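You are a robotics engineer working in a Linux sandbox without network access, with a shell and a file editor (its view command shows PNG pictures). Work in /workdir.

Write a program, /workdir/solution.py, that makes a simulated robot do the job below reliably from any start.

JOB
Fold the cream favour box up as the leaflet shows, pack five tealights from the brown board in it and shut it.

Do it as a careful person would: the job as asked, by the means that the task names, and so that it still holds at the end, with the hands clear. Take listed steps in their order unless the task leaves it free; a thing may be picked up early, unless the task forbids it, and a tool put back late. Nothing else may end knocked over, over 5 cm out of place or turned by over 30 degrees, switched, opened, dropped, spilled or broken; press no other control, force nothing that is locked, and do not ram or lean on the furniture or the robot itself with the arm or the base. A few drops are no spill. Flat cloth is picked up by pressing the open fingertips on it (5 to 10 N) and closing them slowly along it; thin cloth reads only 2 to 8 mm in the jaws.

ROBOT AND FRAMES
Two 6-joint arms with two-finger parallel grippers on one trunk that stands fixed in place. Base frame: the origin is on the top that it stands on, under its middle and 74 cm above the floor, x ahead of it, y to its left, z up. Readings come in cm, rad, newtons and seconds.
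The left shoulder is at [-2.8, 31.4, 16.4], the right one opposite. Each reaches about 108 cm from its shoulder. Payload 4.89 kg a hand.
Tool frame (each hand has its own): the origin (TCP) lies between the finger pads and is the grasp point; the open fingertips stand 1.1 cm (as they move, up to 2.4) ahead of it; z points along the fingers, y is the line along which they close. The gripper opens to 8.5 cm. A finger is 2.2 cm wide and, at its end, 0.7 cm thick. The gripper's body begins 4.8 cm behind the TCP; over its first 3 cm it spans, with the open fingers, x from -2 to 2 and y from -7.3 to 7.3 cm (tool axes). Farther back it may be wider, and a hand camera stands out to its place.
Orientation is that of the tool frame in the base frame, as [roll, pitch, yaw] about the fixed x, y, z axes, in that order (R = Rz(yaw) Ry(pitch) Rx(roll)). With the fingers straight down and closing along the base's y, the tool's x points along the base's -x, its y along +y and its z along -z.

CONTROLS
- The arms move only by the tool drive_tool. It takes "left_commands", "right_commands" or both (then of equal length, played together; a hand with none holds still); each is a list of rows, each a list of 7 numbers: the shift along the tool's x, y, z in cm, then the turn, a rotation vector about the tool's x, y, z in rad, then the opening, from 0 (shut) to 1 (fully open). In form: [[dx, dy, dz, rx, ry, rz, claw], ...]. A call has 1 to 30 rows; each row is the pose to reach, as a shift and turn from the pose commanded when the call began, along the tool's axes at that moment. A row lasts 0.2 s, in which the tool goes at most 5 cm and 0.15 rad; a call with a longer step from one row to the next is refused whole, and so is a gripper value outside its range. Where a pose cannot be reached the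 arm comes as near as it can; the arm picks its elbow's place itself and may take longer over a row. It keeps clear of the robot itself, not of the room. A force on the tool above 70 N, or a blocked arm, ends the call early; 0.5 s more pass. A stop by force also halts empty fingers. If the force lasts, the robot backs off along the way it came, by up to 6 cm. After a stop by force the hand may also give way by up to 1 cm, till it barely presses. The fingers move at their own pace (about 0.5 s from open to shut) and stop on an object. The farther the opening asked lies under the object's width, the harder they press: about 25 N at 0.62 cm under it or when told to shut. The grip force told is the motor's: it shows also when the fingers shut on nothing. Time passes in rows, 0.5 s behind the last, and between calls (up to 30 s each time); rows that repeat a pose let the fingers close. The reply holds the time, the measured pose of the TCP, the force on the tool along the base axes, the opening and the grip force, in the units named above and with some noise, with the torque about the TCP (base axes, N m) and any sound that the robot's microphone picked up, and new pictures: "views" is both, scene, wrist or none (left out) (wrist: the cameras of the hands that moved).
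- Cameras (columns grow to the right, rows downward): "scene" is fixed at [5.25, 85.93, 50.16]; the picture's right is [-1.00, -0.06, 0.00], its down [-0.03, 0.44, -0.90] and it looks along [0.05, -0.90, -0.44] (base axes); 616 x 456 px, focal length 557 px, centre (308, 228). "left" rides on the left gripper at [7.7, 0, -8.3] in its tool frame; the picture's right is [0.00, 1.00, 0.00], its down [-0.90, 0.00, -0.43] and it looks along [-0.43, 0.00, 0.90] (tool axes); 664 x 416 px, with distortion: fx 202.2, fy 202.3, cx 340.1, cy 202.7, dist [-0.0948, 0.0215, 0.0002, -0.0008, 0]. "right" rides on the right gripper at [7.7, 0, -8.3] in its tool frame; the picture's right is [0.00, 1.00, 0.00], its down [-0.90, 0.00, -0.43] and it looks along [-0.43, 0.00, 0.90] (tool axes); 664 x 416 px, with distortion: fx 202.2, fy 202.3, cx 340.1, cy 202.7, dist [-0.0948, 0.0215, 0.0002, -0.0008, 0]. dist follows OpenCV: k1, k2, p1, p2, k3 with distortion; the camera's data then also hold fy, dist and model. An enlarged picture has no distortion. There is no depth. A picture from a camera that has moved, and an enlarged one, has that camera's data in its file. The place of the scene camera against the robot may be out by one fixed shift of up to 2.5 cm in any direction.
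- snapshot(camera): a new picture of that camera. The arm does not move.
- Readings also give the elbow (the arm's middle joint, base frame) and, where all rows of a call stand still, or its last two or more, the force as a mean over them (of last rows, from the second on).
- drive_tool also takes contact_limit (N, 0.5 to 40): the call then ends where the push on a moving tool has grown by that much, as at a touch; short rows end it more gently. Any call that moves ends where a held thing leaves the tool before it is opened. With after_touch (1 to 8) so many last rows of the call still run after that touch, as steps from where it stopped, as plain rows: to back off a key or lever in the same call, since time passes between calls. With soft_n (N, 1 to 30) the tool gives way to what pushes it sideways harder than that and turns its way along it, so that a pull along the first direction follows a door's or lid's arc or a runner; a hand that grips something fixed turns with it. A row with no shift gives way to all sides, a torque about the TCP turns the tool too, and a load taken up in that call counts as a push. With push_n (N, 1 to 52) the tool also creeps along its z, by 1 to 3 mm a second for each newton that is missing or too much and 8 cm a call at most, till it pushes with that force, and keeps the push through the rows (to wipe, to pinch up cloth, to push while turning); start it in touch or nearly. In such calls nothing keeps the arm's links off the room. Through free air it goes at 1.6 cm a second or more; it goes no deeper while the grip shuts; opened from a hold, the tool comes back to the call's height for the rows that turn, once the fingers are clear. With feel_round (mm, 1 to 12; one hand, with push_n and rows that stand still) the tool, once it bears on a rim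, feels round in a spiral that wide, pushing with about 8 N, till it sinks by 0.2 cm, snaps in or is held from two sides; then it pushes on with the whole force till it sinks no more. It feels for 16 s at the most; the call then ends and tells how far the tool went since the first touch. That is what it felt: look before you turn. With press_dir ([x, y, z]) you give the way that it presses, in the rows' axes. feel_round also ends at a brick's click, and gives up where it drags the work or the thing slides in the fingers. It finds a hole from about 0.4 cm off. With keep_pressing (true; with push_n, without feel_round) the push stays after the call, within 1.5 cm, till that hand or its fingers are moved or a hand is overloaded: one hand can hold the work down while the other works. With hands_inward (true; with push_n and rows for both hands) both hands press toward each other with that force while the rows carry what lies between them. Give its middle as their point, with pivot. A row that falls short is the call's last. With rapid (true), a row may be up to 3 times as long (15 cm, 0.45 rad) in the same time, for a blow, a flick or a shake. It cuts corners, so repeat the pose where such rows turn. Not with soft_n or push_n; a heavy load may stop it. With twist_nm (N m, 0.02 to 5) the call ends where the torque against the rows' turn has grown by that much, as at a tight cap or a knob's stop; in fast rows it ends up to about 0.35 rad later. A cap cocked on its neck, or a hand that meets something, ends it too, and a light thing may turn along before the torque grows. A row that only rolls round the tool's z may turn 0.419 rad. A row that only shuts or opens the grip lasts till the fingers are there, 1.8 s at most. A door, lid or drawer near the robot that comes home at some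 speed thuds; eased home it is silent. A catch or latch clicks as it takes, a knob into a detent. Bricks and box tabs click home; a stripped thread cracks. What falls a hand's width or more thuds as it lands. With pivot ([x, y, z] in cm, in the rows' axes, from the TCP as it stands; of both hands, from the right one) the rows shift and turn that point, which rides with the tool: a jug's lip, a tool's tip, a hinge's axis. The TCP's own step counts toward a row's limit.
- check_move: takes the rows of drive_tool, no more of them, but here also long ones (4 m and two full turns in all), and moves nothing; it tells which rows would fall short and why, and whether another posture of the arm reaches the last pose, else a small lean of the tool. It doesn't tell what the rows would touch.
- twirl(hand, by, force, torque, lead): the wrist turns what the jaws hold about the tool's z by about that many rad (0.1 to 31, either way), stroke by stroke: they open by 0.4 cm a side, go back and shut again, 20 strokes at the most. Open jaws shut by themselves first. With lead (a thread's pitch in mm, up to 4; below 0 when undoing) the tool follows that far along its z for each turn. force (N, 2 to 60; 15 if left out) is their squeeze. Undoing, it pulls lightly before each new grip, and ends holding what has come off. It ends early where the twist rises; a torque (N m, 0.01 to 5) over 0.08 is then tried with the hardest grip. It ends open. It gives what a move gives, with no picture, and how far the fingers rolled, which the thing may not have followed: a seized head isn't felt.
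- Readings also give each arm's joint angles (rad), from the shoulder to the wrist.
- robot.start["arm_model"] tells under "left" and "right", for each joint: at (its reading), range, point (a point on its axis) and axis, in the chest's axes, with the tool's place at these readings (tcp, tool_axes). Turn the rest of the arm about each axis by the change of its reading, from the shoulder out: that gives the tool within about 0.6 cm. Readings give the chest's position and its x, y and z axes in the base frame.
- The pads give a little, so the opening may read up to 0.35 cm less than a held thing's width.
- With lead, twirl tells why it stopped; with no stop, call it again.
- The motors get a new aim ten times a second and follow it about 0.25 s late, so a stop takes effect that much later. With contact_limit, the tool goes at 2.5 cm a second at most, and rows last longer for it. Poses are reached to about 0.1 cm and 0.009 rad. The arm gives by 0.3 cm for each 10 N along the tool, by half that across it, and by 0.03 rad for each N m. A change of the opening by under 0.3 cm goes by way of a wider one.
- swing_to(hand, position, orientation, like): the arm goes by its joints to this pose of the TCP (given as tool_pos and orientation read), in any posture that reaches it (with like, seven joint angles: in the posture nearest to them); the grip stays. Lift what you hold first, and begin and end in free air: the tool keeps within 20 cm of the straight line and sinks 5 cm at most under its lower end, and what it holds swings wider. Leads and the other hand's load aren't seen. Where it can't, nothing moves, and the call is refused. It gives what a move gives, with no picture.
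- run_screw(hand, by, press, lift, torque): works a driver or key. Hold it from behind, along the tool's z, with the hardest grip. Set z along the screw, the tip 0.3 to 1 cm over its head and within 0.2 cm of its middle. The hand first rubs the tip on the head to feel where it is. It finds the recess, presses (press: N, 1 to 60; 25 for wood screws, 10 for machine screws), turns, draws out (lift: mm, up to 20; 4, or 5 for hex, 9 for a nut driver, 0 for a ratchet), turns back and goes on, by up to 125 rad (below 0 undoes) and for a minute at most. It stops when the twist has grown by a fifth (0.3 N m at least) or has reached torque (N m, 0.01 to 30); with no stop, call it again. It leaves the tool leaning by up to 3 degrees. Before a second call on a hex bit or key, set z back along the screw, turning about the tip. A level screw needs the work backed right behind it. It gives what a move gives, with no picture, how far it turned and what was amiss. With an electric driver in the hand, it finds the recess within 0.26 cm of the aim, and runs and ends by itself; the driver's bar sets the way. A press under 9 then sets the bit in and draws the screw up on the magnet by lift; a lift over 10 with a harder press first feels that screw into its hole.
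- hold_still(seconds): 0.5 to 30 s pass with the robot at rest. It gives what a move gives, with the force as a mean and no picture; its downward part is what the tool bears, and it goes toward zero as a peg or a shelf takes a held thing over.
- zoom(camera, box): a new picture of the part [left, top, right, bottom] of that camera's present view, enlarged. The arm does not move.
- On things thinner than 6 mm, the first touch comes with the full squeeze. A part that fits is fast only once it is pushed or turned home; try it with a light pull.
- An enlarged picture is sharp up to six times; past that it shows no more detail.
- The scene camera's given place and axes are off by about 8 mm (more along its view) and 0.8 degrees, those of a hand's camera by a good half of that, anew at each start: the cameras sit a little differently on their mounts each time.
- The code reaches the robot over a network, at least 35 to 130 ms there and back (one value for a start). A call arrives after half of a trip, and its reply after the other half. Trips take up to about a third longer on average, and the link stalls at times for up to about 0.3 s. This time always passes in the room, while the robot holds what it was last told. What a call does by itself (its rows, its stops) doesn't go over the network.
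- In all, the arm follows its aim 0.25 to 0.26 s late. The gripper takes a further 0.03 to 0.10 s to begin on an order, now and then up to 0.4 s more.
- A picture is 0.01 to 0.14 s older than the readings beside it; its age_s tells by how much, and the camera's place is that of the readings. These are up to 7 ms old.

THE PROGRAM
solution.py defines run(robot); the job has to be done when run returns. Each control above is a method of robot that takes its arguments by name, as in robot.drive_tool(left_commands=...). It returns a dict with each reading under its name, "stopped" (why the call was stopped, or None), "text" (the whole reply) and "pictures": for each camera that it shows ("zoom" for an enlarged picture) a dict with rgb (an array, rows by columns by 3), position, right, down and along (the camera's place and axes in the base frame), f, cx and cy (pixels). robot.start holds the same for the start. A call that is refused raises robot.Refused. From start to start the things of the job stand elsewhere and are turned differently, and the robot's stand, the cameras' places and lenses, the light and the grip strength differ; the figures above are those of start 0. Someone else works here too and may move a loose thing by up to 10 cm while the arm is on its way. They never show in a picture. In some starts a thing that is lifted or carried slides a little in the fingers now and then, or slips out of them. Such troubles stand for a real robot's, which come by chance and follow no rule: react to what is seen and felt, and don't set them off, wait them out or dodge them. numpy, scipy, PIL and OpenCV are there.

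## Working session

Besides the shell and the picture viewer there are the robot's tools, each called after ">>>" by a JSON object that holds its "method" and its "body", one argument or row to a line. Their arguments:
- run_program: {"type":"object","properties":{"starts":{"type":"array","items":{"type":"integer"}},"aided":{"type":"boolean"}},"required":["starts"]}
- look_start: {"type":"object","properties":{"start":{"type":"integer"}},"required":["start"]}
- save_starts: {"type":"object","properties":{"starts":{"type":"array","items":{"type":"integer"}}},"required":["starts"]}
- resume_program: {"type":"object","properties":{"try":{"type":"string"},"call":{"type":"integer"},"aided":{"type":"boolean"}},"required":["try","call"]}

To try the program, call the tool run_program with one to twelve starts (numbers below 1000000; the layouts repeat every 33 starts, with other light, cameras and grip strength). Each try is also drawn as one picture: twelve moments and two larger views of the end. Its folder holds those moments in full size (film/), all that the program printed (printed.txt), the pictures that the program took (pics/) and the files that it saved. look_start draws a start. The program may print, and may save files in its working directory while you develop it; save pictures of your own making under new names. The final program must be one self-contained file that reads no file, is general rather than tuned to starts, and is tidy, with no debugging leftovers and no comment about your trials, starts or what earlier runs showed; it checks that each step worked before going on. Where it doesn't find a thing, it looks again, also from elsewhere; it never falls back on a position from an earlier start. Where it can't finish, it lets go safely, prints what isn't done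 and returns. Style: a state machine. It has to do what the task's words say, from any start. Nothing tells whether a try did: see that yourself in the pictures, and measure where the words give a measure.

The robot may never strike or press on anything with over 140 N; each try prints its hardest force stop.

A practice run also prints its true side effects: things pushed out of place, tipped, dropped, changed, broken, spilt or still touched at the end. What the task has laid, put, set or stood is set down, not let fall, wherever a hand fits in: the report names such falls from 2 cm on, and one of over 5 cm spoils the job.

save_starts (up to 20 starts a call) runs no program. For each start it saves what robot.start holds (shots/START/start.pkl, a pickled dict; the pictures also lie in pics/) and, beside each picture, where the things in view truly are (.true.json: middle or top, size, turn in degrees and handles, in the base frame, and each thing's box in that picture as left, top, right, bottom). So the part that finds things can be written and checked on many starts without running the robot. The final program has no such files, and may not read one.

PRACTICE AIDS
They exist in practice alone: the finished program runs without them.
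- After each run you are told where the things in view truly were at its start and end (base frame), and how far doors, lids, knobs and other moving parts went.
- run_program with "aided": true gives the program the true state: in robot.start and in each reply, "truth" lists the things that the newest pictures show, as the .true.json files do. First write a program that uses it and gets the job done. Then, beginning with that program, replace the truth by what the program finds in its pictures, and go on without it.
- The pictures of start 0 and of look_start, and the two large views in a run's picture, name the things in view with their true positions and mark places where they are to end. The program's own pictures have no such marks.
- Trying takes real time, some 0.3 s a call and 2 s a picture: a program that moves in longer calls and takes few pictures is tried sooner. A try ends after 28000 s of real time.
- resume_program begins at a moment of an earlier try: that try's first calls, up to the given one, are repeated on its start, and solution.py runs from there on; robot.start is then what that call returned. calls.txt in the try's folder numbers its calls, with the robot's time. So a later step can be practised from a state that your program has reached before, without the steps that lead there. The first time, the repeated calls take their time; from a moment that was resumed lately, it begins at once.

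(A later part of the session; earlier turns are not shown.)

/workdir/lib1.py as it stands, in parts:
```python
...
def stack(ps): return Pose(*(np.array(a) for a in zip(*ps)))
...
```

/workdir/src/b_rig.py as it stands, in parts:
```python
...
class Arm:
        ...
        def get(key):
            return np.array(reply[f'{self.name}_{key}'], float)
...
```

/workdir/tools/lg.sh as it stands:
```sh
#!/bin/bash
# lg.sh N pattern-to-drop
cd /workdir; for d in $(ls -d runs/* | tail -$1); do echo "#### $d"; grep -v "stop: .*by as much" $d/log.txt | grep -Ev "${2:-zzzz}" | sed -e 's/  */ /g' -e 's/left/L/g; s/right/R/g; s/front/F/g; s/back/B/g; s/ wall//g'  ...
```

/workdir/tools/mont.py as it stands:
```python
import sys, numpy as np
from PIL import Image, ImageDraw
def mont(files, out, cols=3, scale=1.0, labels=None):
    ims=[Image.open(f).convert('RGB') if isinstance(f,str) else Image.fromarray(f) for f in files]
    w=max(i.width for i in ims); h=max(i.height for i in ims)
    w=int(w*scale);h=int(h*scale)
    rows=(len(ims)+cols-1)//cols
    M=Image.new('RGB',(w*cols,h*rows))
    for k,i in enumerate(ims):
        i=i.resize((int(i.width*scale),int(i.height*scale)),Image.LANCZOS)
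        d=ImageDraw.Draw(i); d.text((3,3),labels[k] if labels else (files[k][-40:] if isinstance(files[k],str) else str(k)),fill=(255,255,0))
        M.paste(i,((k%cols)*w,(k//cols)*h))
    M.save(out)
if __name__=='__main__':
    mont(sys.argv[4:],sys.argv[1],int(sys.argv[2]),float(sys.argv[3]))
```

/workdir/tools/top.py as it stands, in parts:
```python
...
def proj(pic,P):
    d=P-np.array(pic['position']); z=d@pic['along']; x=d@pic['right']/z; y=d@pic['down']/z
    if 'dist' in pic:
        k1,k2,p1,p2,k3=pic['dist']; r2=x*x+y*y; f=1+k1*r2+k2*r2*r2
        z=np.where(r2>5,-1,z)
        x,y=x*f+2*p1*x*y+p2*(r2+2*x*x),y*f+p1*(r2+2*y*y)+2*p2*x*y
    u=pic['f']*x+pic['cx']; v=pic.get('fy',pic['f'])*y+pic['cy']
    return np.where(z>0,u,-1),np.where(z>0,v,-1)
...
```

```bash
cd /workdir; tools/lg.sh 4 "plan |touch|preload|stroke|rest f|gripped|ear 50" 170
```

```text
#### runs/039_start11
survey [13.4 22.5 3. ] [ 15.9 -22.6 -110. ] [ 47.9 2. -90. ] 5
[10] t=14.6 view R [13.4 22.5 3. ] 
== fold_flap ['L side', 'R side']
 [28] over f [ 2.2 -0.8 6.4] w 0.01 hf 34.2 
[34] t=74.1 view R [13.4 22.4 3. ] R side=93.2 R B ear=-36.9 R F ear=-36.9
== fold_flap ['L side']
 shift R 3.0 [13.4 22.4 3. ] -> [22.56 15.75 6.53]
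[45] t=112.3 view R [22.5 15.8 6. ] 
 [63] over f [3.3 1.8 6.3] w 0.0 hf 32.8 
[69] t=169.0 view R [22.5 15.7 6. ] L side=92.2 L B ear=-33.6 L F ear=-33.6
== turn_ear ['L F ear', 'R F ear', 'L B ear', 'R B ear']
 [84] ear over f [-4.6 1.1 -1.1] w 0.33 hf 29.9 
[92] t=221.2 view L [22.6 15.8 6. ] L side=88.5 L F ear=87.1
== turn_ear ['R F ear', 'L B ear', 'R B ear']
 [106] ear over f [ 1.1 -7.3 1.3] w 0.32 hf 35.9 
[114] t=268.6 view R [22.6 15.9 6. ] R side=89.0 R F ear=87.5
== turn_ear ['L B ear', 'R B ear']
 [128] ear over f [ 2.6 5.6 -0.3] w 0.3 hf 31.1 
[136] t=320.0 view L [22.6 15.9 6. ] R B ear=87.7
== turn_ear ['L B ear']
 shift L 3.0 [22.6 15.9 6. ] -> [22.23 9.21 22.44]
[145] t=341.9 view L [22.3 9.2 22. ] 
 [160] ear over f [-5.7 5.2 2.6] w 0.32 hf 34.3 
[168] t=396.6 view R [22.5 9.3 22. ] L B ear=87.2
== fold_F
 [184] bent f [3.3 0.2 1.7] w 0.01 hf 35.1 
 [185] rise f [ 1.8 -1.1 3. ] w 0.01 hf 35.6 inner=14.6 top=39.8 F=68.0 
 [188] rolled f [ 1.5 -0.7 2.2] w 0.01 hf 35.3 F=90.5 L F ear=90.1 
 [190] open f [ 0.2 -0.5 2.2] w 5.51 hf 35.7 R F ear=90.1 
 [192] catch f [-0.1 -0.3 2.5] w 4.38 hf 35.5 top=95.0 
 [194] tuck (-4.3, 2.2) None f [-2.3 -1. 4.2] w 2.61 hf 35.8 top=98.0 inner=53.7 
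 [196] tuck (-5.85, 2.7) None f [-6.4 0.7 -4.5] w 1.57 hf 34.4 top=77.9 inner=91.0 F=88.9 
 [198] down 0.5 1.0 f [-2.3 0.4 2.6] w 1.57 hf 34.1 
 [200] down 0.5 1.0 f [ 0.2 -3.5 18.8] w 1.52 hf 33.7 
 [202] down 0.5 1.0 f [ 2.7 -7. 33.1] w 1.52 hf 33.8 inner=93.0 
 [204] tuck (-4.3, 2.2) None f [ 3.2 0.2 -3. ] w 2.62 hf 33.6 inner=82.0 top=73.6 
 [206] tuck (-5.85, 2.7) None f [-3.9 -0.9 -4.8] w 1.26 hf 35.2 top=70.8 inner=103.4 B=2.0 
 [208] down 0 0.65 f [ 0. -0.4 -8.5] w 0.95 hf 36.1 inner=109.9 
 [210] down 0.5 0.65 f [ 5.2 0.7 -3.9] w 0.91 hf 34.5 
 [212] down 0.5 0.65 f [ 9.2 -5. 9.2] w 0.91 hf 33.7 
 [214] down 0.5 0.65 f [ 9.7 -5.1 22.1] w 0.91 hf 33.6 inner=108.1 
 [216] tuck (-4.3, 2.2) None f [ 3. 1.1 -1. ] w 2.6 hf 34.0 top=74.8 inner=104.2 
[224] t=468.9 view R [22.6 9.1 22. ] 
== fold_flap ['L wing', 'R wing', 'flap']
 [241] over f [ 0.6 -0.4 2.9] w 0.0 hf 26.8 
[247] t=525.3 view L [22.8 9.3 22. ] top=76.7 inner=102.3
== fold_flap ['R wing', 'flap']
 [263] over f [1.5 1.3 2.3] w 0.0 hf 37.9 
[269] t=574.4 view R [22.7 9.2 22. ] 
== fold_flap ['flap']
 shift L 3.0 [22.7 9.2 22. ] -> [ 21.06 2.68 -16.25]
[279] t=608.8 view L [ 21.1 2.6 -16. ] 
 [297] over f [ 1.3 -0.6 1.6] w 0.0 hf 34.0 
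[304] t=668.8 view R [ 20.9 2.6 -17. ] 
== shut_lid
 note: heard: click, click
 [319] lid f [-0.1 0.9 0.6] w 0.03 hf 21.7 F=90.5 lid=8.4 
 [322] lid 60 15 f [-0.2 -0.2 0.2] w 0.03 hf 20.9 
 [325] lid 60 35 f [-0.1 0.5 -0.9] w 0.03 hf 20.6 
 [328] lid 60 55 f [-0.9 0.3 0.6] w 0.03 hf 20.9 
 [331] lid 60 70 f [ 0.4 0.1 -0.8] w 0.03 hf 20.1 
 [334] lid 70 75 f [0.9 0.1 0.2] w 0.03 hf 20.9 
 [337] lid 80 80 f [ 0.9 0.9 -0.5] w 0.03 hf 20.6 
 [340] lid 85 85 f [-0.3 -0.1 0.2] w 0.03 hf 21.2 
 [343] lid 90 88 f [ 0.2 -0.3 0.4] w 0.03 hf 20.5 
 [346] lid press 0 0 f [ 0.8 -0.3 -0.4] w 0.03 hf 21.3 
 [349] lid press -0.2 -0.3 f [ 0.2 -0.3 0.6] w 0.03 hf 20.6 
 [352] lid press -0.2 -0.6 f [0.1 0.1 0.1] w 0.03 hf 20.5 
 [355] lid press 0 0.5 f [ 0.9 -0.1 -0.2] w 0.03 hf 20.2 
 [358] lid press 0 2 f [-0.2 -0.5 0.3] w 0.03 hf 20.4 
 [361] lid press 0 -0.3 f [ 0.9 0.7 -0.6] w 0.03 hf 20.4 
 [364] lid press -0.3 -0.9 f [-0.7 0.4 -0.3] w 0.03 hf 20.6 
 [368] lid press 0 0.5 f [0.4 0.7 0.3] w 0.03 hf 20.3 
 [371] lid press 0 2 f [ 0.6 0.6 -0.6] w 0.03 hf 19.9 
[379] t=760.9 view L [ 21. 2.6 -18. ] 
#### runs/039_start17
survey [20.5 19.9 19. ] [ 20.2 -13.4 25. ] [ 47.2 11.7 -88. ] 5
[10] t=13.7 view R [20.5 19.9 19. ] 
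== fold_flap ['L side', 'R side']
 [27] over f [3.7 0.2 6.7] w 0.02 hf 32.9 
[33] t=68.5 view R [20.7 20. 19. ] L side=91.1 L B ear=-29.7 L F ear=-29.7
== fold_flap ['R side']
 [49] over f [ 0.9 -0.3 7.2] w 0.02 hf 36.0 
[55] t=119.0 view L [20.7 20. 19. ] R side=92.4 R F ear=-34.2 R B ear=-33.6
== turn_ear ['L F ear', 'R F ear', 'L B ear', 'R B ear']
 [71] ear over f [0.1 0.3 3.1] w 0.29 hf 35.3 
[79] t=172.5 view R [20.9 20.1 19. ] L F ear=87.3
== turn_ear ['R F ear', 'L B ear', 'R B ear']
 [96] ear over f [1.2 7.6 0.9] w 0.31 hf 37.2 
[104] t=231.9 view R [20.7 20.2 19. ] R side=89.3 R F ear=86.7
== turn_ear ['L B ear', 'R B ear']
 shift R 3.0 [20.7 20.2 19. ] -> [23.25 20.99 9.94]
[114] t=264.9 view R [23.2 21.1 10. ] 
 [128] ear over f [ 1.2 -2. 0.1] w 0.3 hf 29.3 
[136] t=314.5 view L [23.3 21.1 10. ] R B ear=87.3
== turn_ear ['L B ear']
 shift R 3.0 [23.3 21.1 10. ] -> [10.45 18.72 51.38]
[147] t=352.0 view R [10.2 18.7 51. ] 
 [161] ear over f [-1.9 -4.9 3. ] w 0.3 hf 34.3 
[169] t=400.4 view L [10.2 18.7 51. ] L B ear=87.1 L side=88.9
== fold_F
 [184] bent f [3.6 0.6 2.5] w 0.01 hf 35.1 
 [185] rise f [ 1.4 -0. 2.9] w 0.01 hf 33.0 inner=15.2 top=44.2 F=64.8 
 [188] rolled f [ 1.3 -1. 1.9] w 0.01 hf 33.6 top=41.1 F=90.5 R F ear=90.1 
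 [190] open f [0.3 1.4 2.2] w 5.56 hf 32.7 inner=13.5 
 [192] catch f [1.7 0.3 2. ] w 4.33 hf 33.1 top=92.8 L F ear=90.0 
 stop: stopped in row 5 (R hand): the held thing L the tool; the commanded pose is now the measured one | [ 1.44 -0.15 2.68 2.28 2.04 1.67] [ 1.24 0.42 2.08 2.85 1.7 -2.8
 [195] tuck (-4.3, 2.2) None f [-2.5 -1.7 0.5] w 2.65 hf 31.5 top=97.5 inner=53.0 
 [197] tuck (-5.85, 2.7) None f [-9.2 -1.3 -4.1] w 1.75 hf 31.8 top=85.2 inner=79.8 F=88.8 
 [199] down 0.5 1.0 f [-4.8 -4.8 6.3] w 1.72 hf 32.0 inner=81.4 
 [201] down 0.5 1.0 f [-4.6 -3.7 13.7] w 1.72 hf 31.7 
 [203] down 0.5 1.0 f [-5.9 -6.8 25.9] w 1.72 hf 33.1 top=83.5 
 [205] tuck (-4.3, 2.2) None f [ 1.7 -0.2 -1. ] w 2.47 hf 33.5 inner=71.1 
 [207] tuck (-5.85, 2.7) None f [-2.9 2.8 -4.5] w 1.51 hf 33.6 top=75.3 inner=95.1 
 [209] down 0 0.65 f [ 3.3 4.6 -4.6] w 0.95 hf 33.4 top=71.2 inner=108.9 
 [211] down 0.5 0.65 f [6.2 0.3 4.6] w 0.95 hf 32.8 F=90.4 
 [213] down 0.5 0.65 f [ 4.8 -4.1 12.5] w 0.95 hf 32.8 top=79.3 inner=101.0 
 note: heard: click, click
 [215] down 0.5 0.65 f [ 6.2 -3.1 13.9] w 0.95 hf 32.9 heard: click, click
 [217] tuck (-4.3, 2.2) None f [ 3.2 -0.3 -1.5] w 2.6 hf 32.2 inner=99.3 
[225] t=472.2 view R [10.2 18.8 51. ] 
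== fold_flap ['L wing', 'R wing', 'flap']
 shift R 3.0 [10.2 18.8 51. ] -> [12.99 14.81 66.38]
[235] t=506.7 view R [12.6 15. 66. ] 
 [252] over f [ 0.8 -0.6 3.2] w 0.0 hf 28.6 
[258] t=561.5 view L [12.7 15. 65. ] 
== fold_flap ['R wing', 'flap']
 [275] over f [0.5 0.3 1.4] w 0.0 hf 31.9 
[281] t=618.1 view L [12.7 15.1 66. ] 
== fold_flap ['R wing']
 shift L -1.0 [12.7 15.1 66. ] -> [ 12.72 19.84 106.39]
TROUBLE no hand can move the box
[284] t=634.4 view L [12.7 15.1 66. ] 
== fold_flap ['R wing']
 shift R 1.6 [12.7 15.1 66. ] -> [12.3 15.79 93.59]
[296] t=678.8 view R [12.3 15.9 94. ] 
TROUBLE the edge is not where it was seen
[314] t=709.1 view L [12.4 15.9 94. ] 
#### runs/039_start25
survey [18. 27.5 -8. ] [ 11.3 -16.9 88. ] [ 48.3 -0.5 -93. ] 5
[11] t=18.5 view R [18. 27.5 -8. ] 
== fold_flap ['L side', 'R side']
 [29] over f [ 1.9 -0.8 6.8] w 0.0 hf 37.8 
[35] t=78.8 view R [18.1 27.4 -8. ] R side=92.1 R B ear=-33.1 R F ear=-33.1
== fold_flap ['L side']
 shift R 3.0 [18.1 27.4 -8. ] -> [21.09 18.28 7.29]
[45] t=114.2 view R [21.3 18.4 7. ] 
 [64] over f [ 2.2 -0.3 9. ] w 0.0 hf 31.3 
[70] t=176.2 view R [21.6 18.3 7. ] L side=88.9 L B ear=-21.2 L F ear=-21.2
== turn_ear ['L F ear', 'R F ear', 'L B ear', 'R B ear']
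 [85] ear over f [ 1.3 2.4 -7.2] w 0.26 hf 29.8 
[93] t=230.3 view L [21.8 18.4 8. ] L F ear=86.2
== turn_ear ['R F ear', 'L B ear', 'R B ear']
 [107] ear over f [0.6 1.1 2.3] w 0.29 hf 35.0 
[115] t=275.3 view R [21.9 18.4 8. ] R side=89.5 R F ear=86.9
== turn_ear ['L B ear', 'R B ear']
 [129] ear over f [-1.3 -3. -0.4] w 0.27 hf 30.2 
[137] t=325.1 view L [21.9 18.3 8. ] R B ear=87.6
== turn_ear ['L B ear']
 shift R 3.0 [21.9 18.3 8. ] -> [21.16 13.36 29.78]
[148] t=355.3 view R [21.1 13.5 30. ] 
 [164] ear over f [-1.4 2.1 0.5] w 0.32 hf 32.8 
[172] t=413.1 view R [21.2 13.5 29. ] L B ear=86.3
== fold_F
 [188] bent f [ 3.4 -0.9 2.3] w 0.0 hf 37.7 
 [189] rise f [ 2.4 -1.2 2. ] w 0.0 hf 37.6 inner=14.5 top=39.4 F=66.5 
 [192] rolled f [1.6 0.2 1.6] w 0.0 hf 37.2 F=90.5 R F ear=90.1 L F ear=90.1 
 [194] open f [ 0.7 -0.2 3.7] w 5.58 hf 37.2 
 [196] catch f [-0.3 0.2 4. ] w 4.38 hf 38.4 top=94.7 
 [198] tuck (-4.3, 2.2) None f [-1.8 -0.1 3.4] w 2.64 hf 37.8 top=97.6 inner=55.1 
 [200] tuck (-5.85, 2.7) None f [-8.5 -0.8 -4.8] w 1.39 hf 36.0 top=72.4 inner=100.2 
 [202] down 0.5 1.0 f [-5.7 -3.8 6.1] w 1.32 hf 36.9 
 [204] down 0.5 1.0 f [-1.5 -4.4 18.6] w 1.32 hf 35.8 
 [206] down 0.5 1.0 f [-1.2 -2.1 21.1] w 1.32 hf 36.4 inner=101.9 
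 [208] tuck (-4.3, 2.2) None f [-0.1 0.7 0.3] w 2.5 hf 35.4 
[216] t=476.6 view R [21.3 13.6 29. ] inner=59.4 top=53.3 R F ear=88.5 F=51.6
#### runs/039_start4
survey [ 8.2 21.5 -172. ] [ 12.4 -22.2 168. ] [ 43.1 7. -104. ] 5
[10] t=14.1 view R [ 8.2 21.5 -172. ] 
== fold_flap ['L side', 'R side']
 [28] over f [ 4.7 -4.1 7.4] w 0.0 hf 36.8 
[34] t=76.5 view R [ 8.1 21.4 -172. ] L side=89.0 L B ear=-21.2 L F ear=-21.3
== fold_flap ['R side']
 [50] over f [ 0.7 -3.7 10.1] w 0.0 hf 30.9 
[57] t=131.2 view L [ 8.2 21.3 -171. ] R side=93.8 R B ear=-39.2 R F ear=-39.3
== turn_ear ['L F ear', 'R F ear', 'L B ear', 'R B ear']
 [72] ear over f [-3.5 3.8 0.8] w 0.35 hf 36.1 
[80] t=186.5 view R [ 8.4 21. -170. ] L B ear=88.0
== turn_ear ['L F ear', 'R F ear', 'R B ear']
 [95] ear over f [ 4. 6.5 -0.3] w 0.31 hf 33.6 
[104] t=250.8 view L [ 8.6 21.1 -171. ] R B ear=88.4 R side=89.9
== turn_ear ['L F ear', 'R F ear']
 shift L 2.9 [ 8.6 21.1 -171. ] -> [ 4.08 17.44 -208.53]
[113] t=294.9 view L [ 4.3 17.3 152. ] 
 [128] ear over f [-3.1 -4.6 1.7] w 0.31 hf 34.3 
[136] t=346.3 view R [ 4.2 17.1 152. ] L F ear=87.2
== turn_ear ['R F ear']
 shift L 2.9 [ 4.2 17.1 152. ] -> [ 11.61 4.51 114.33]
[147] t=386.3 view L [ 11.5 4.5 113. ] 
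 [162] ear over f [-0.8 -1.6 -3.7] w 0.31 hf 32.1 
[170] t=437.9 view L [ 11.7 4.5 113. ] R F ear=87.8
== fold_F
 [185] bent f [4.4 0.5 1.6] w 0.02 hf 34.6 
 [186] rise f [2.2 0.1 2.9] w 0.02 hf 34.4 inner=39.9 top=19.6 F=65.4 
 [189] rolled f [ 6.2 -2.5 5.4] w 0.02 hf 32.9 inner=44.2 R B ear=76.3 F=81.6 R F ear=89.4 L F ear=89.3 
 [191] open f [0. 0.3 4.2] w 5.66 hf 33.5 inner=46.9 F=79.9 
 [193] catch f [0.6 0.6 3.3] w 4.39 hf 34.0 inner=97.0 F=90.2 
 [195] tuck (-4.3, 2.2) None f [-1.8 0.8 3.1] w 2.59 hf 34.0 inner=134.0 
 [197] tuck (-5.85, 2.7) None f [ -5.7 3.5 -11. ] w 1.48 hf 32.8 top=41.3 inner=127.9 
 [199] down 0 0.0 f [ -1.6 2. -13.9] w 0.94 hf 33.5 top=54.6 inner=124.1 
 [201] down 0.5 0.0 f [-4.5 0.6 -4.9] w 0.93 hf 33.2 top=57.5 inner=121.8 
 [203] down 0.5 0.0 f [-8.9 2. 8.5] w 0.93 hf 32.7 
 [205] down 0.5 0.0 f [-11.1 -5.3 24. ] w 0.93 hf 33.1 top=59.1 
 [207] tuck (-4.3, 2.2) None f [-1.1 0.4 0.3] w 2.6 hf 32.4 inner=110.0 top=44.7 F=88.2 
 [209] tuck (-5.85, 2.7) None f [-2.2 -0.1 -0.5] w 1.14 hf 33.4 top=50.8 inner=123.2 F=90.5 
 [211] down 0 0.65 f [-1.4 -2.2 0.6] w 1.0 hf 32.4 top=55.7 
 [213] down 0.5 0.65 f [-2.9 -3.5 6. ] w 0.91 hf 33.7 top=59.0 inner=120.4 
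 [215] down 0.5 0.65 f [-6.4 -4.1 14.1] w 0.91 hf 33.0 
 [217] down 0.5 0.65 f [-9.6 -2.6 14.2] w 0.91 hf 32.8 top=60.6 
 [219] tuck (-4.3, 2.2) None f [-0.9 1.6 1. ] w 2.59 hf 33.2 inner=109.1 top=47.1 F=88.3 
 [221] tuck (-5.85, 2.7) None f [-3.5 0.2 -4.3] w 1.16 hf 33.0 top=52.1 inner=122.8 F=90.5 
 [224] tuck (-6.1, 2.7) 0 f [-4.6 0.1 -5.2] w 0.92 hf 32.4 top=58.1 
 [226] down 0.7 0.0 f [-9.4 -3.2 8.1] w 0.92 hf 32.4 inner=120.6 
 [228] down 0.7 0.0 f [-10.1 -5.7 24.5] w 0.92 hf 32.3 top=59.7 
 [231] tuck (-4.3, 2.2) None f [-1.1 0.3 0.6] w 2.58 hf 33.4 inner=106.9 top=48.0 F=88.1 
 [233] tuck (-5.85, 2.7) None f [-4. -0.8 0.6] w 1.14 hf 33.4 top=52.6 inner=122.3 F=90.5 
 stop: stopped in row 4 (R hand): the held thing L the tool; the commanded pose is now the measured one | [ 1.22 0. 2.65 2.86 1.71 -0.09] [ 1.01 0.23 2.19 2.48 1.48 -0.96
 [236] down 0.5 1.0 f [-3.7 2.6 1. ] w 1.08 hf 31.9 top=55.3 
 [238] down 0.5 1.0 f [-3.7 0.8 2.8] w 1.06 hf 31.2 
 [240] down 0.5 1.0 f [-3. 0.1 2.1] w 1.06 hf 31.2 top=56.9 
 [242] tuck (-4.3, 2.2) None f [ 2.4 -0.8 -2. ] w 2.59 hf 31.7 inner=107.0 top=45.9 F=88.7 
[250] t=538.0 view R [ 11.6 4.6 113. ] inner=72.7 top=34.1 F=51.7
```

```bash
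cd /workdir; grep -A12 "== shut_lid" runs/039_start11/log.txt | cut -c1-200; echo; tail -22 runs/039_start17/log.txt | cut -c1-200; ls runs/039_start11/pics | grep png | tail -52 | head -20 | tr '\n' ' '; ls runs/039_start17/pics | grep png | tail -8 | tr '\n' ' '
```

```text
== shut_lid
 plan lid 2.5 -1 [ 4.83 -3.48  2.77  0.58 -3.42 -6.3  -0.17 -0.27 29.56]
   stop: stopped in row 1 (right hand): the force on the tool changed by as much as was asked; the commanded pose now lies on the row's line, as far along as the tool got |  [ 1.07 -0.07  2.55  2.78  
 touch -0.4791954191937744 [ 0.1 -0.8  1.2]
   note: heard: click, click
  [315] preload f [13.2 -2.4  5.5] w 0.03 hf 19.7 wall top=80.0 inner wall=99.1 flap=96.3 heard: click, click
  [316] stroke 1 f [ 6.8 -0.8  1.9] w 0.03 hf 22.0  
  [317] rest f [ 0.1 -0.5 -0.3] w 0.03 hf 21.3  
  [318] stroke 2 f [0.  0.3 0.8] w 0.03 hf 21.7  
  [319] lid f [-0.1  0.9  0.6] w 0.03 hf 21.7 front wall=90.5 lid=8.4 
  [322] lid 60 15 f [-0.2 -0.2  0.2] w 0.03 hf 20.9  
  [325] lid 60 35 f [-0.1  0.5 -0.9] w 0.03 hf 20.6  
  [328] lid 60 55 f [-0.9  0.3  0.6] w 0.03 hf 20.9  

  [275] over f [0.5 0.3 1.4] w 0.0 hf 31.9  
[281] t=618.1 view left [12.7 15.1 66. ] 
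== fold_flap ['right wing']
 plan right wing -4.9 1 [  20.23  -10.    -10.46    0.86   -6.     21.74   -0.41    0.6  -169.  ]
 plan moved right wing 2.2 [ 12.72  19.84 106.39]
 shift left -1.0 [12.7 15.1 66. ] -> [ 12.72  19.84 106.39]
TROUBLE no hand can move the box
[284] t=634.4 view left [12.7 15.1 66. ] 
== fold_flap ['right wing']
 plan right wing -4.6 1 [  21.3   -10.     -8.69    0.39   -6.     22.     -0.6     0.6  -178.95]
 plan moved right wing 2.3 [12.3  15.79 93.59]
 shift right 1.6 [12.7 15.1 66. ] -> [12.3  15.79 93.59]
[296] t=678.8 view right [12.3 15.9 94. ] 
 plan right wing 2.3 -1 [ 19.43  -8.71  21.3    1.5   -3.    14.85   0.05  -0.59 -95.77]
   stop: stopped in row 1 (right hand): the force on the tool changed by as much as was asked; the commanded pose now lies on the row's line, as far along as the tool got |  [1.24 0.44 1.95 2.11 1.11 
 touch -0.062059681170141934 [0.1 0.1 1.3]
  [307] preload f [4.  0.7 7.7] w 0.0 hf 37.0 flap=96.2 
  [308] preload f [3.  0.8 4.7] w 0.0 hf 35.4  
  [309] preload f [2.6 0.9 5. ] w 0.0 hf 36.2  
  [310] preload f [3.  0.1 4.1] w 0.0 hf 36.5  
TROUBLE the edge is not where it was seen
[314] t=709.1 view left [12.4 15.9 94. ] 
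270_right.png 284_left.png 286_left.png 292_left.png 294_right.png 308_right.png 311_left.png 319_left.png 322_left.png 329_left.png 330_right.png 345_right.png 348_right.png 354_left.png 355_right.png 362_left.png 363_right.png 365_left.png 366_right.png 368_left.png 322_left.png 325_left.png 330_right.png 338_right.png 340_right.png 347_left.png 348_right.png 357_left.png 
```

```bash
cd /workdir; python3 - <<'EOF'
import sys; sys.path.insert(0,'tools')
from mont import mont
a='runs/039_start17/pics/'; b='runs/039_start11/pics/'
mont([a+'322_left.png',a+'338_right.png',a+'347_left.png',a+'357_left.png',b+'345_right.png',b+'354_left.png',b+'355_right.png',b+'362_left.png'],'tmp/m1.png',2,1.0)
EOF
```

```text
(no output)
```

View /workdir/tmp/m1.png

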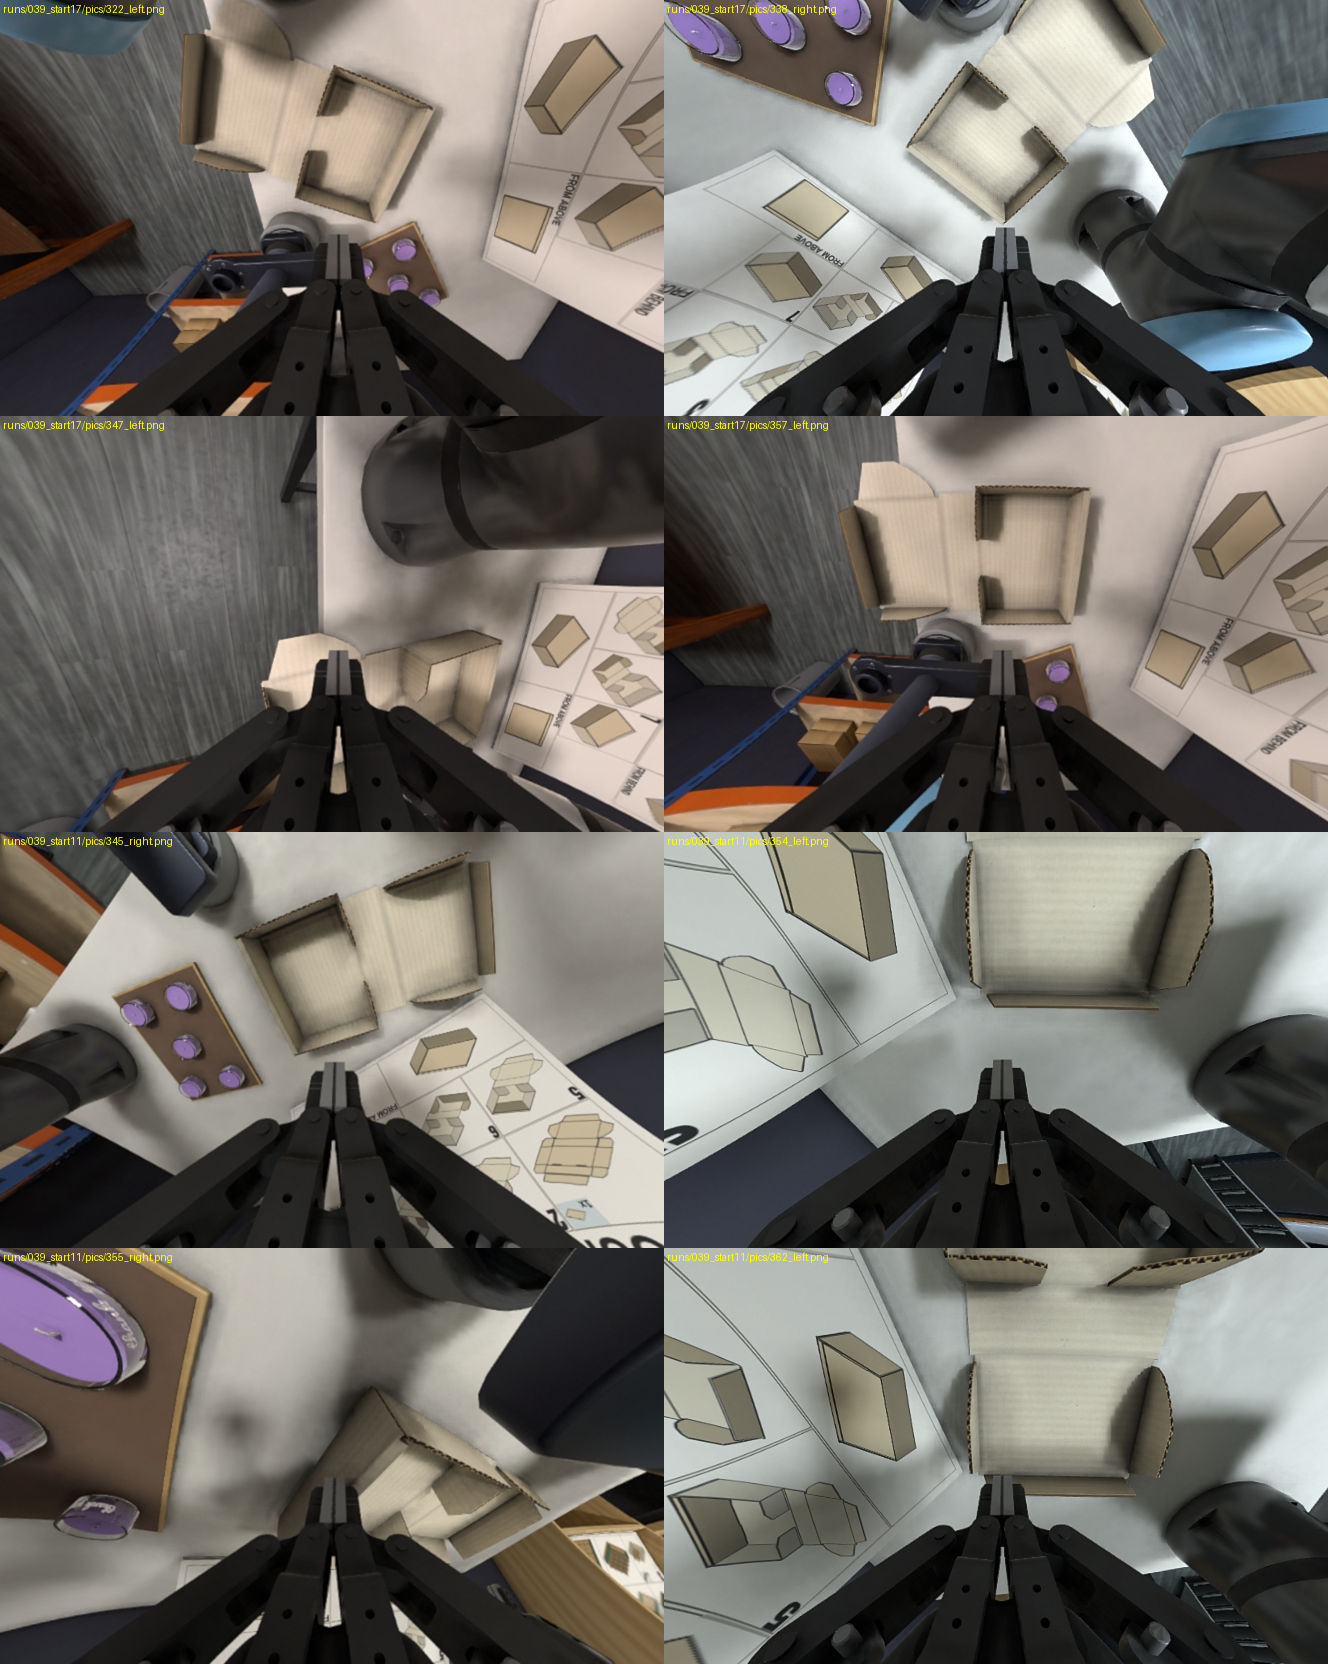

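```bash
cd /workdir; cat tools/top.py; ls shots | wc -l; python3 - <<'EOF'
import pickle
d=pickle.load(open('runs/039_start17/v002.pkl','rb')); print(d.keys(), d['tag']); p=d['pictures']['left']; print({k:(v if k!='rgb' else v.shape) for k,v in p.items()}); print(d['truth']['box']); print(d['truth'].get('right side')); print(d['tl'][0])
EOF
```

```text
import json,pickle,numpy as np,cv2,sys
sys.path.insert(0,'tools')
from mont import mont
def truth(s):
    th={};tl=[]
    for c in ['scene','left','right']:
        for t in json.load(open(f'shots/{s}/pics/000_{c}.true.json'))['things']:
            if t['name']=='tealight':
                if t['centre'] not in tl: tl.append(t['centre'])
            th[t['name']]=t
    return th,tl
def proj(pic,P):
    d=P-np.array(pic['position']); z=d@pic['along']; x=d@pic['right']/z; y=d@pic['down']/z
    if 'dist' in pic:
        k1,k2,p1,p2,k3=pic['dist']; r2=x*x+y*y; f=1+k1*r2+k2*r2*r2
        z=np.where(r2>5,-1,z)
        x,y=x*f+2*p1*x*y+p2*(r2+2*x*x),y*f+p1*(r2+2*y*y)+2*p2*x*y
    u=pic['f']*x+pic['cx']; v=pic.get('fy',pic['f'])*y+pic['cy']
    return np.where(z>0,u,-1),np.where(z>0,v,-1)
if __name__=='__main__':
  ims=[];S=3.0
  ss=[int(a) for a in sys.argv[1:]]
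  for s in ss:
    d=pickle.load(open(f'shots/{s}/start.pkl','rb')); pic=d['pictures']['scene']
    xs=70-np.arange(int(105*S))/S; ys=75-np.arange(int(150*S))/S
    P=np.stack(np.broadcast_arrays(xs[:,None],ys[None,:],0.),-1)
    u,v=proj(pic,P); im=cv2.remap(pic['rgb'],u.astype('f'),v.astype('f'),1)
    th,tl=truth(s)
    px=lambda p:(int((75-p[1])*S),int((70-p[0])*S))
    def rect(t,x0,x1,y0,y1,col):
        a=np.radians(t['yaw']);R=np.array([[np.cos(a),-np.sin(a)],[np.sin(a),np.cos(a)]])
        cv2.polylines(im,[np.array([px(R@q+t['centre'][:2]) for q in [(x0,y0),(x1,y0),(x1,y1),(x0,y1)]])],True,col,1)
    b=th['cream favour box']
    rect(b,-8.66,8.66,-18,28.7,(255,0,0));rect(b,-13.9,13.9,-12.2,12.2,(255,0,0));rect(b,-12.2,12.2,12.5,23.5,(255,0,0))
    if 'box leaflet' in th: rect(th['box leaflet'],-21,21,-9.65,9.65,(0,255,0))
    if 'brown board' in th: rect(th['brown board'],-8.5,8.5,-12,12,(0,255,255))
    for t in tl: cv2.circle(im,px(t),int(2.1*S),(255,0,255))
    for c,r in (((6,42),7.5),((6,-42),7.5),((0,0),5)): cv2.circle(im,px(c),int(r*S),(255,255,0))
    ims.append(im)
  mont(ims,'tmp/m1.png',4,1,[str(s) for s in ss])
73
dict_keys(['tag', 'pictures', 'truth', 'seen', 'tl', 'q', 'poses', 'state', 'box']) survey
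{'position': array([14.16, 17.86, 54.29]), 'right': array([-2.e-04,  1.e+00, -8.e-04]), 'down': array([9.025e-01, 6.000e-04, 4.307e-01]), 'along': array([ 4.307e-01, -6.000e-04, -9.025e-01]), 'f': 202.2, 'cx': 340.1, 'cy': 202.7, 'fy': 202.3, 'dist': array([-0.0948,  0.0215,  0.0002, -0.0008,  0.    ]), 'model': 'radial', 'age_s': 0.034, 'rgb': (416, 664, 3)}
{'name': 'cream favour box', 'centre': [20.5, 19.9, 0.2], 'size': [17.3, 13.3, 0.3], 'yaw': 19.0, 'tilt': 0, 'foot_top_z': [0.0, 0.3]}
{'name': 'cream favour box right side', 'centre': [31.2, 23.6, 0.2], 'moves': 'turns', 'axis': [0.32, -0.95, 0.0], 'pivot': [28.7, 22.7, 0.2], 'now': -0.0, 'shut_open': [90.0, 0.0]}
{'name': 'tealight', 'centre': [19.5, -22.5, 1.9], 'size': [4.2, 4.2, 2.0], 'yaw': -9.0, 'tilt': 0, 'foot_top_z': [0.9, 2.9]}
```

```bash
cd /workdir; cat > tools/top2.py <<'EOF'
import sys,glob,pickle,numpy as np,cv2
sys.path.insert(0,'tools')
from top import proj
from mont import mont
ims=[];lab=[];S=2.4
for f in sys.argv[1:]:
    d=pickle.load(open(f,'rb')); xs=80-np.arange(int(130*S))/S; ys=90-np.arange(int(180*S))/S
    P=np.stack(np.broadcast_arrays(xs[:,None],ys[None,:],0.),-1)
    for c,pic in d['pictures'].items():
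        u,v=proj(pic,P); im=cv2.remap(pic['rgb'],u.astype('f'),v.astype('f'),1)
        for x in (-20,0,20,40,60): im[int((80-x)*S),::6]=(255,0,0)
        ims.append(im); lab.append(f[5:-9]+c)
mont(ims,'tmp/m1.png',3,1,lab)
EOF
python3 tools/top2.py runs/039_start17/v002.pkl runs/039_start4/v002.pkl runs/037_start14/v002.pkl runs/037_start3/v002.pkl
```

```text
(no output)
```

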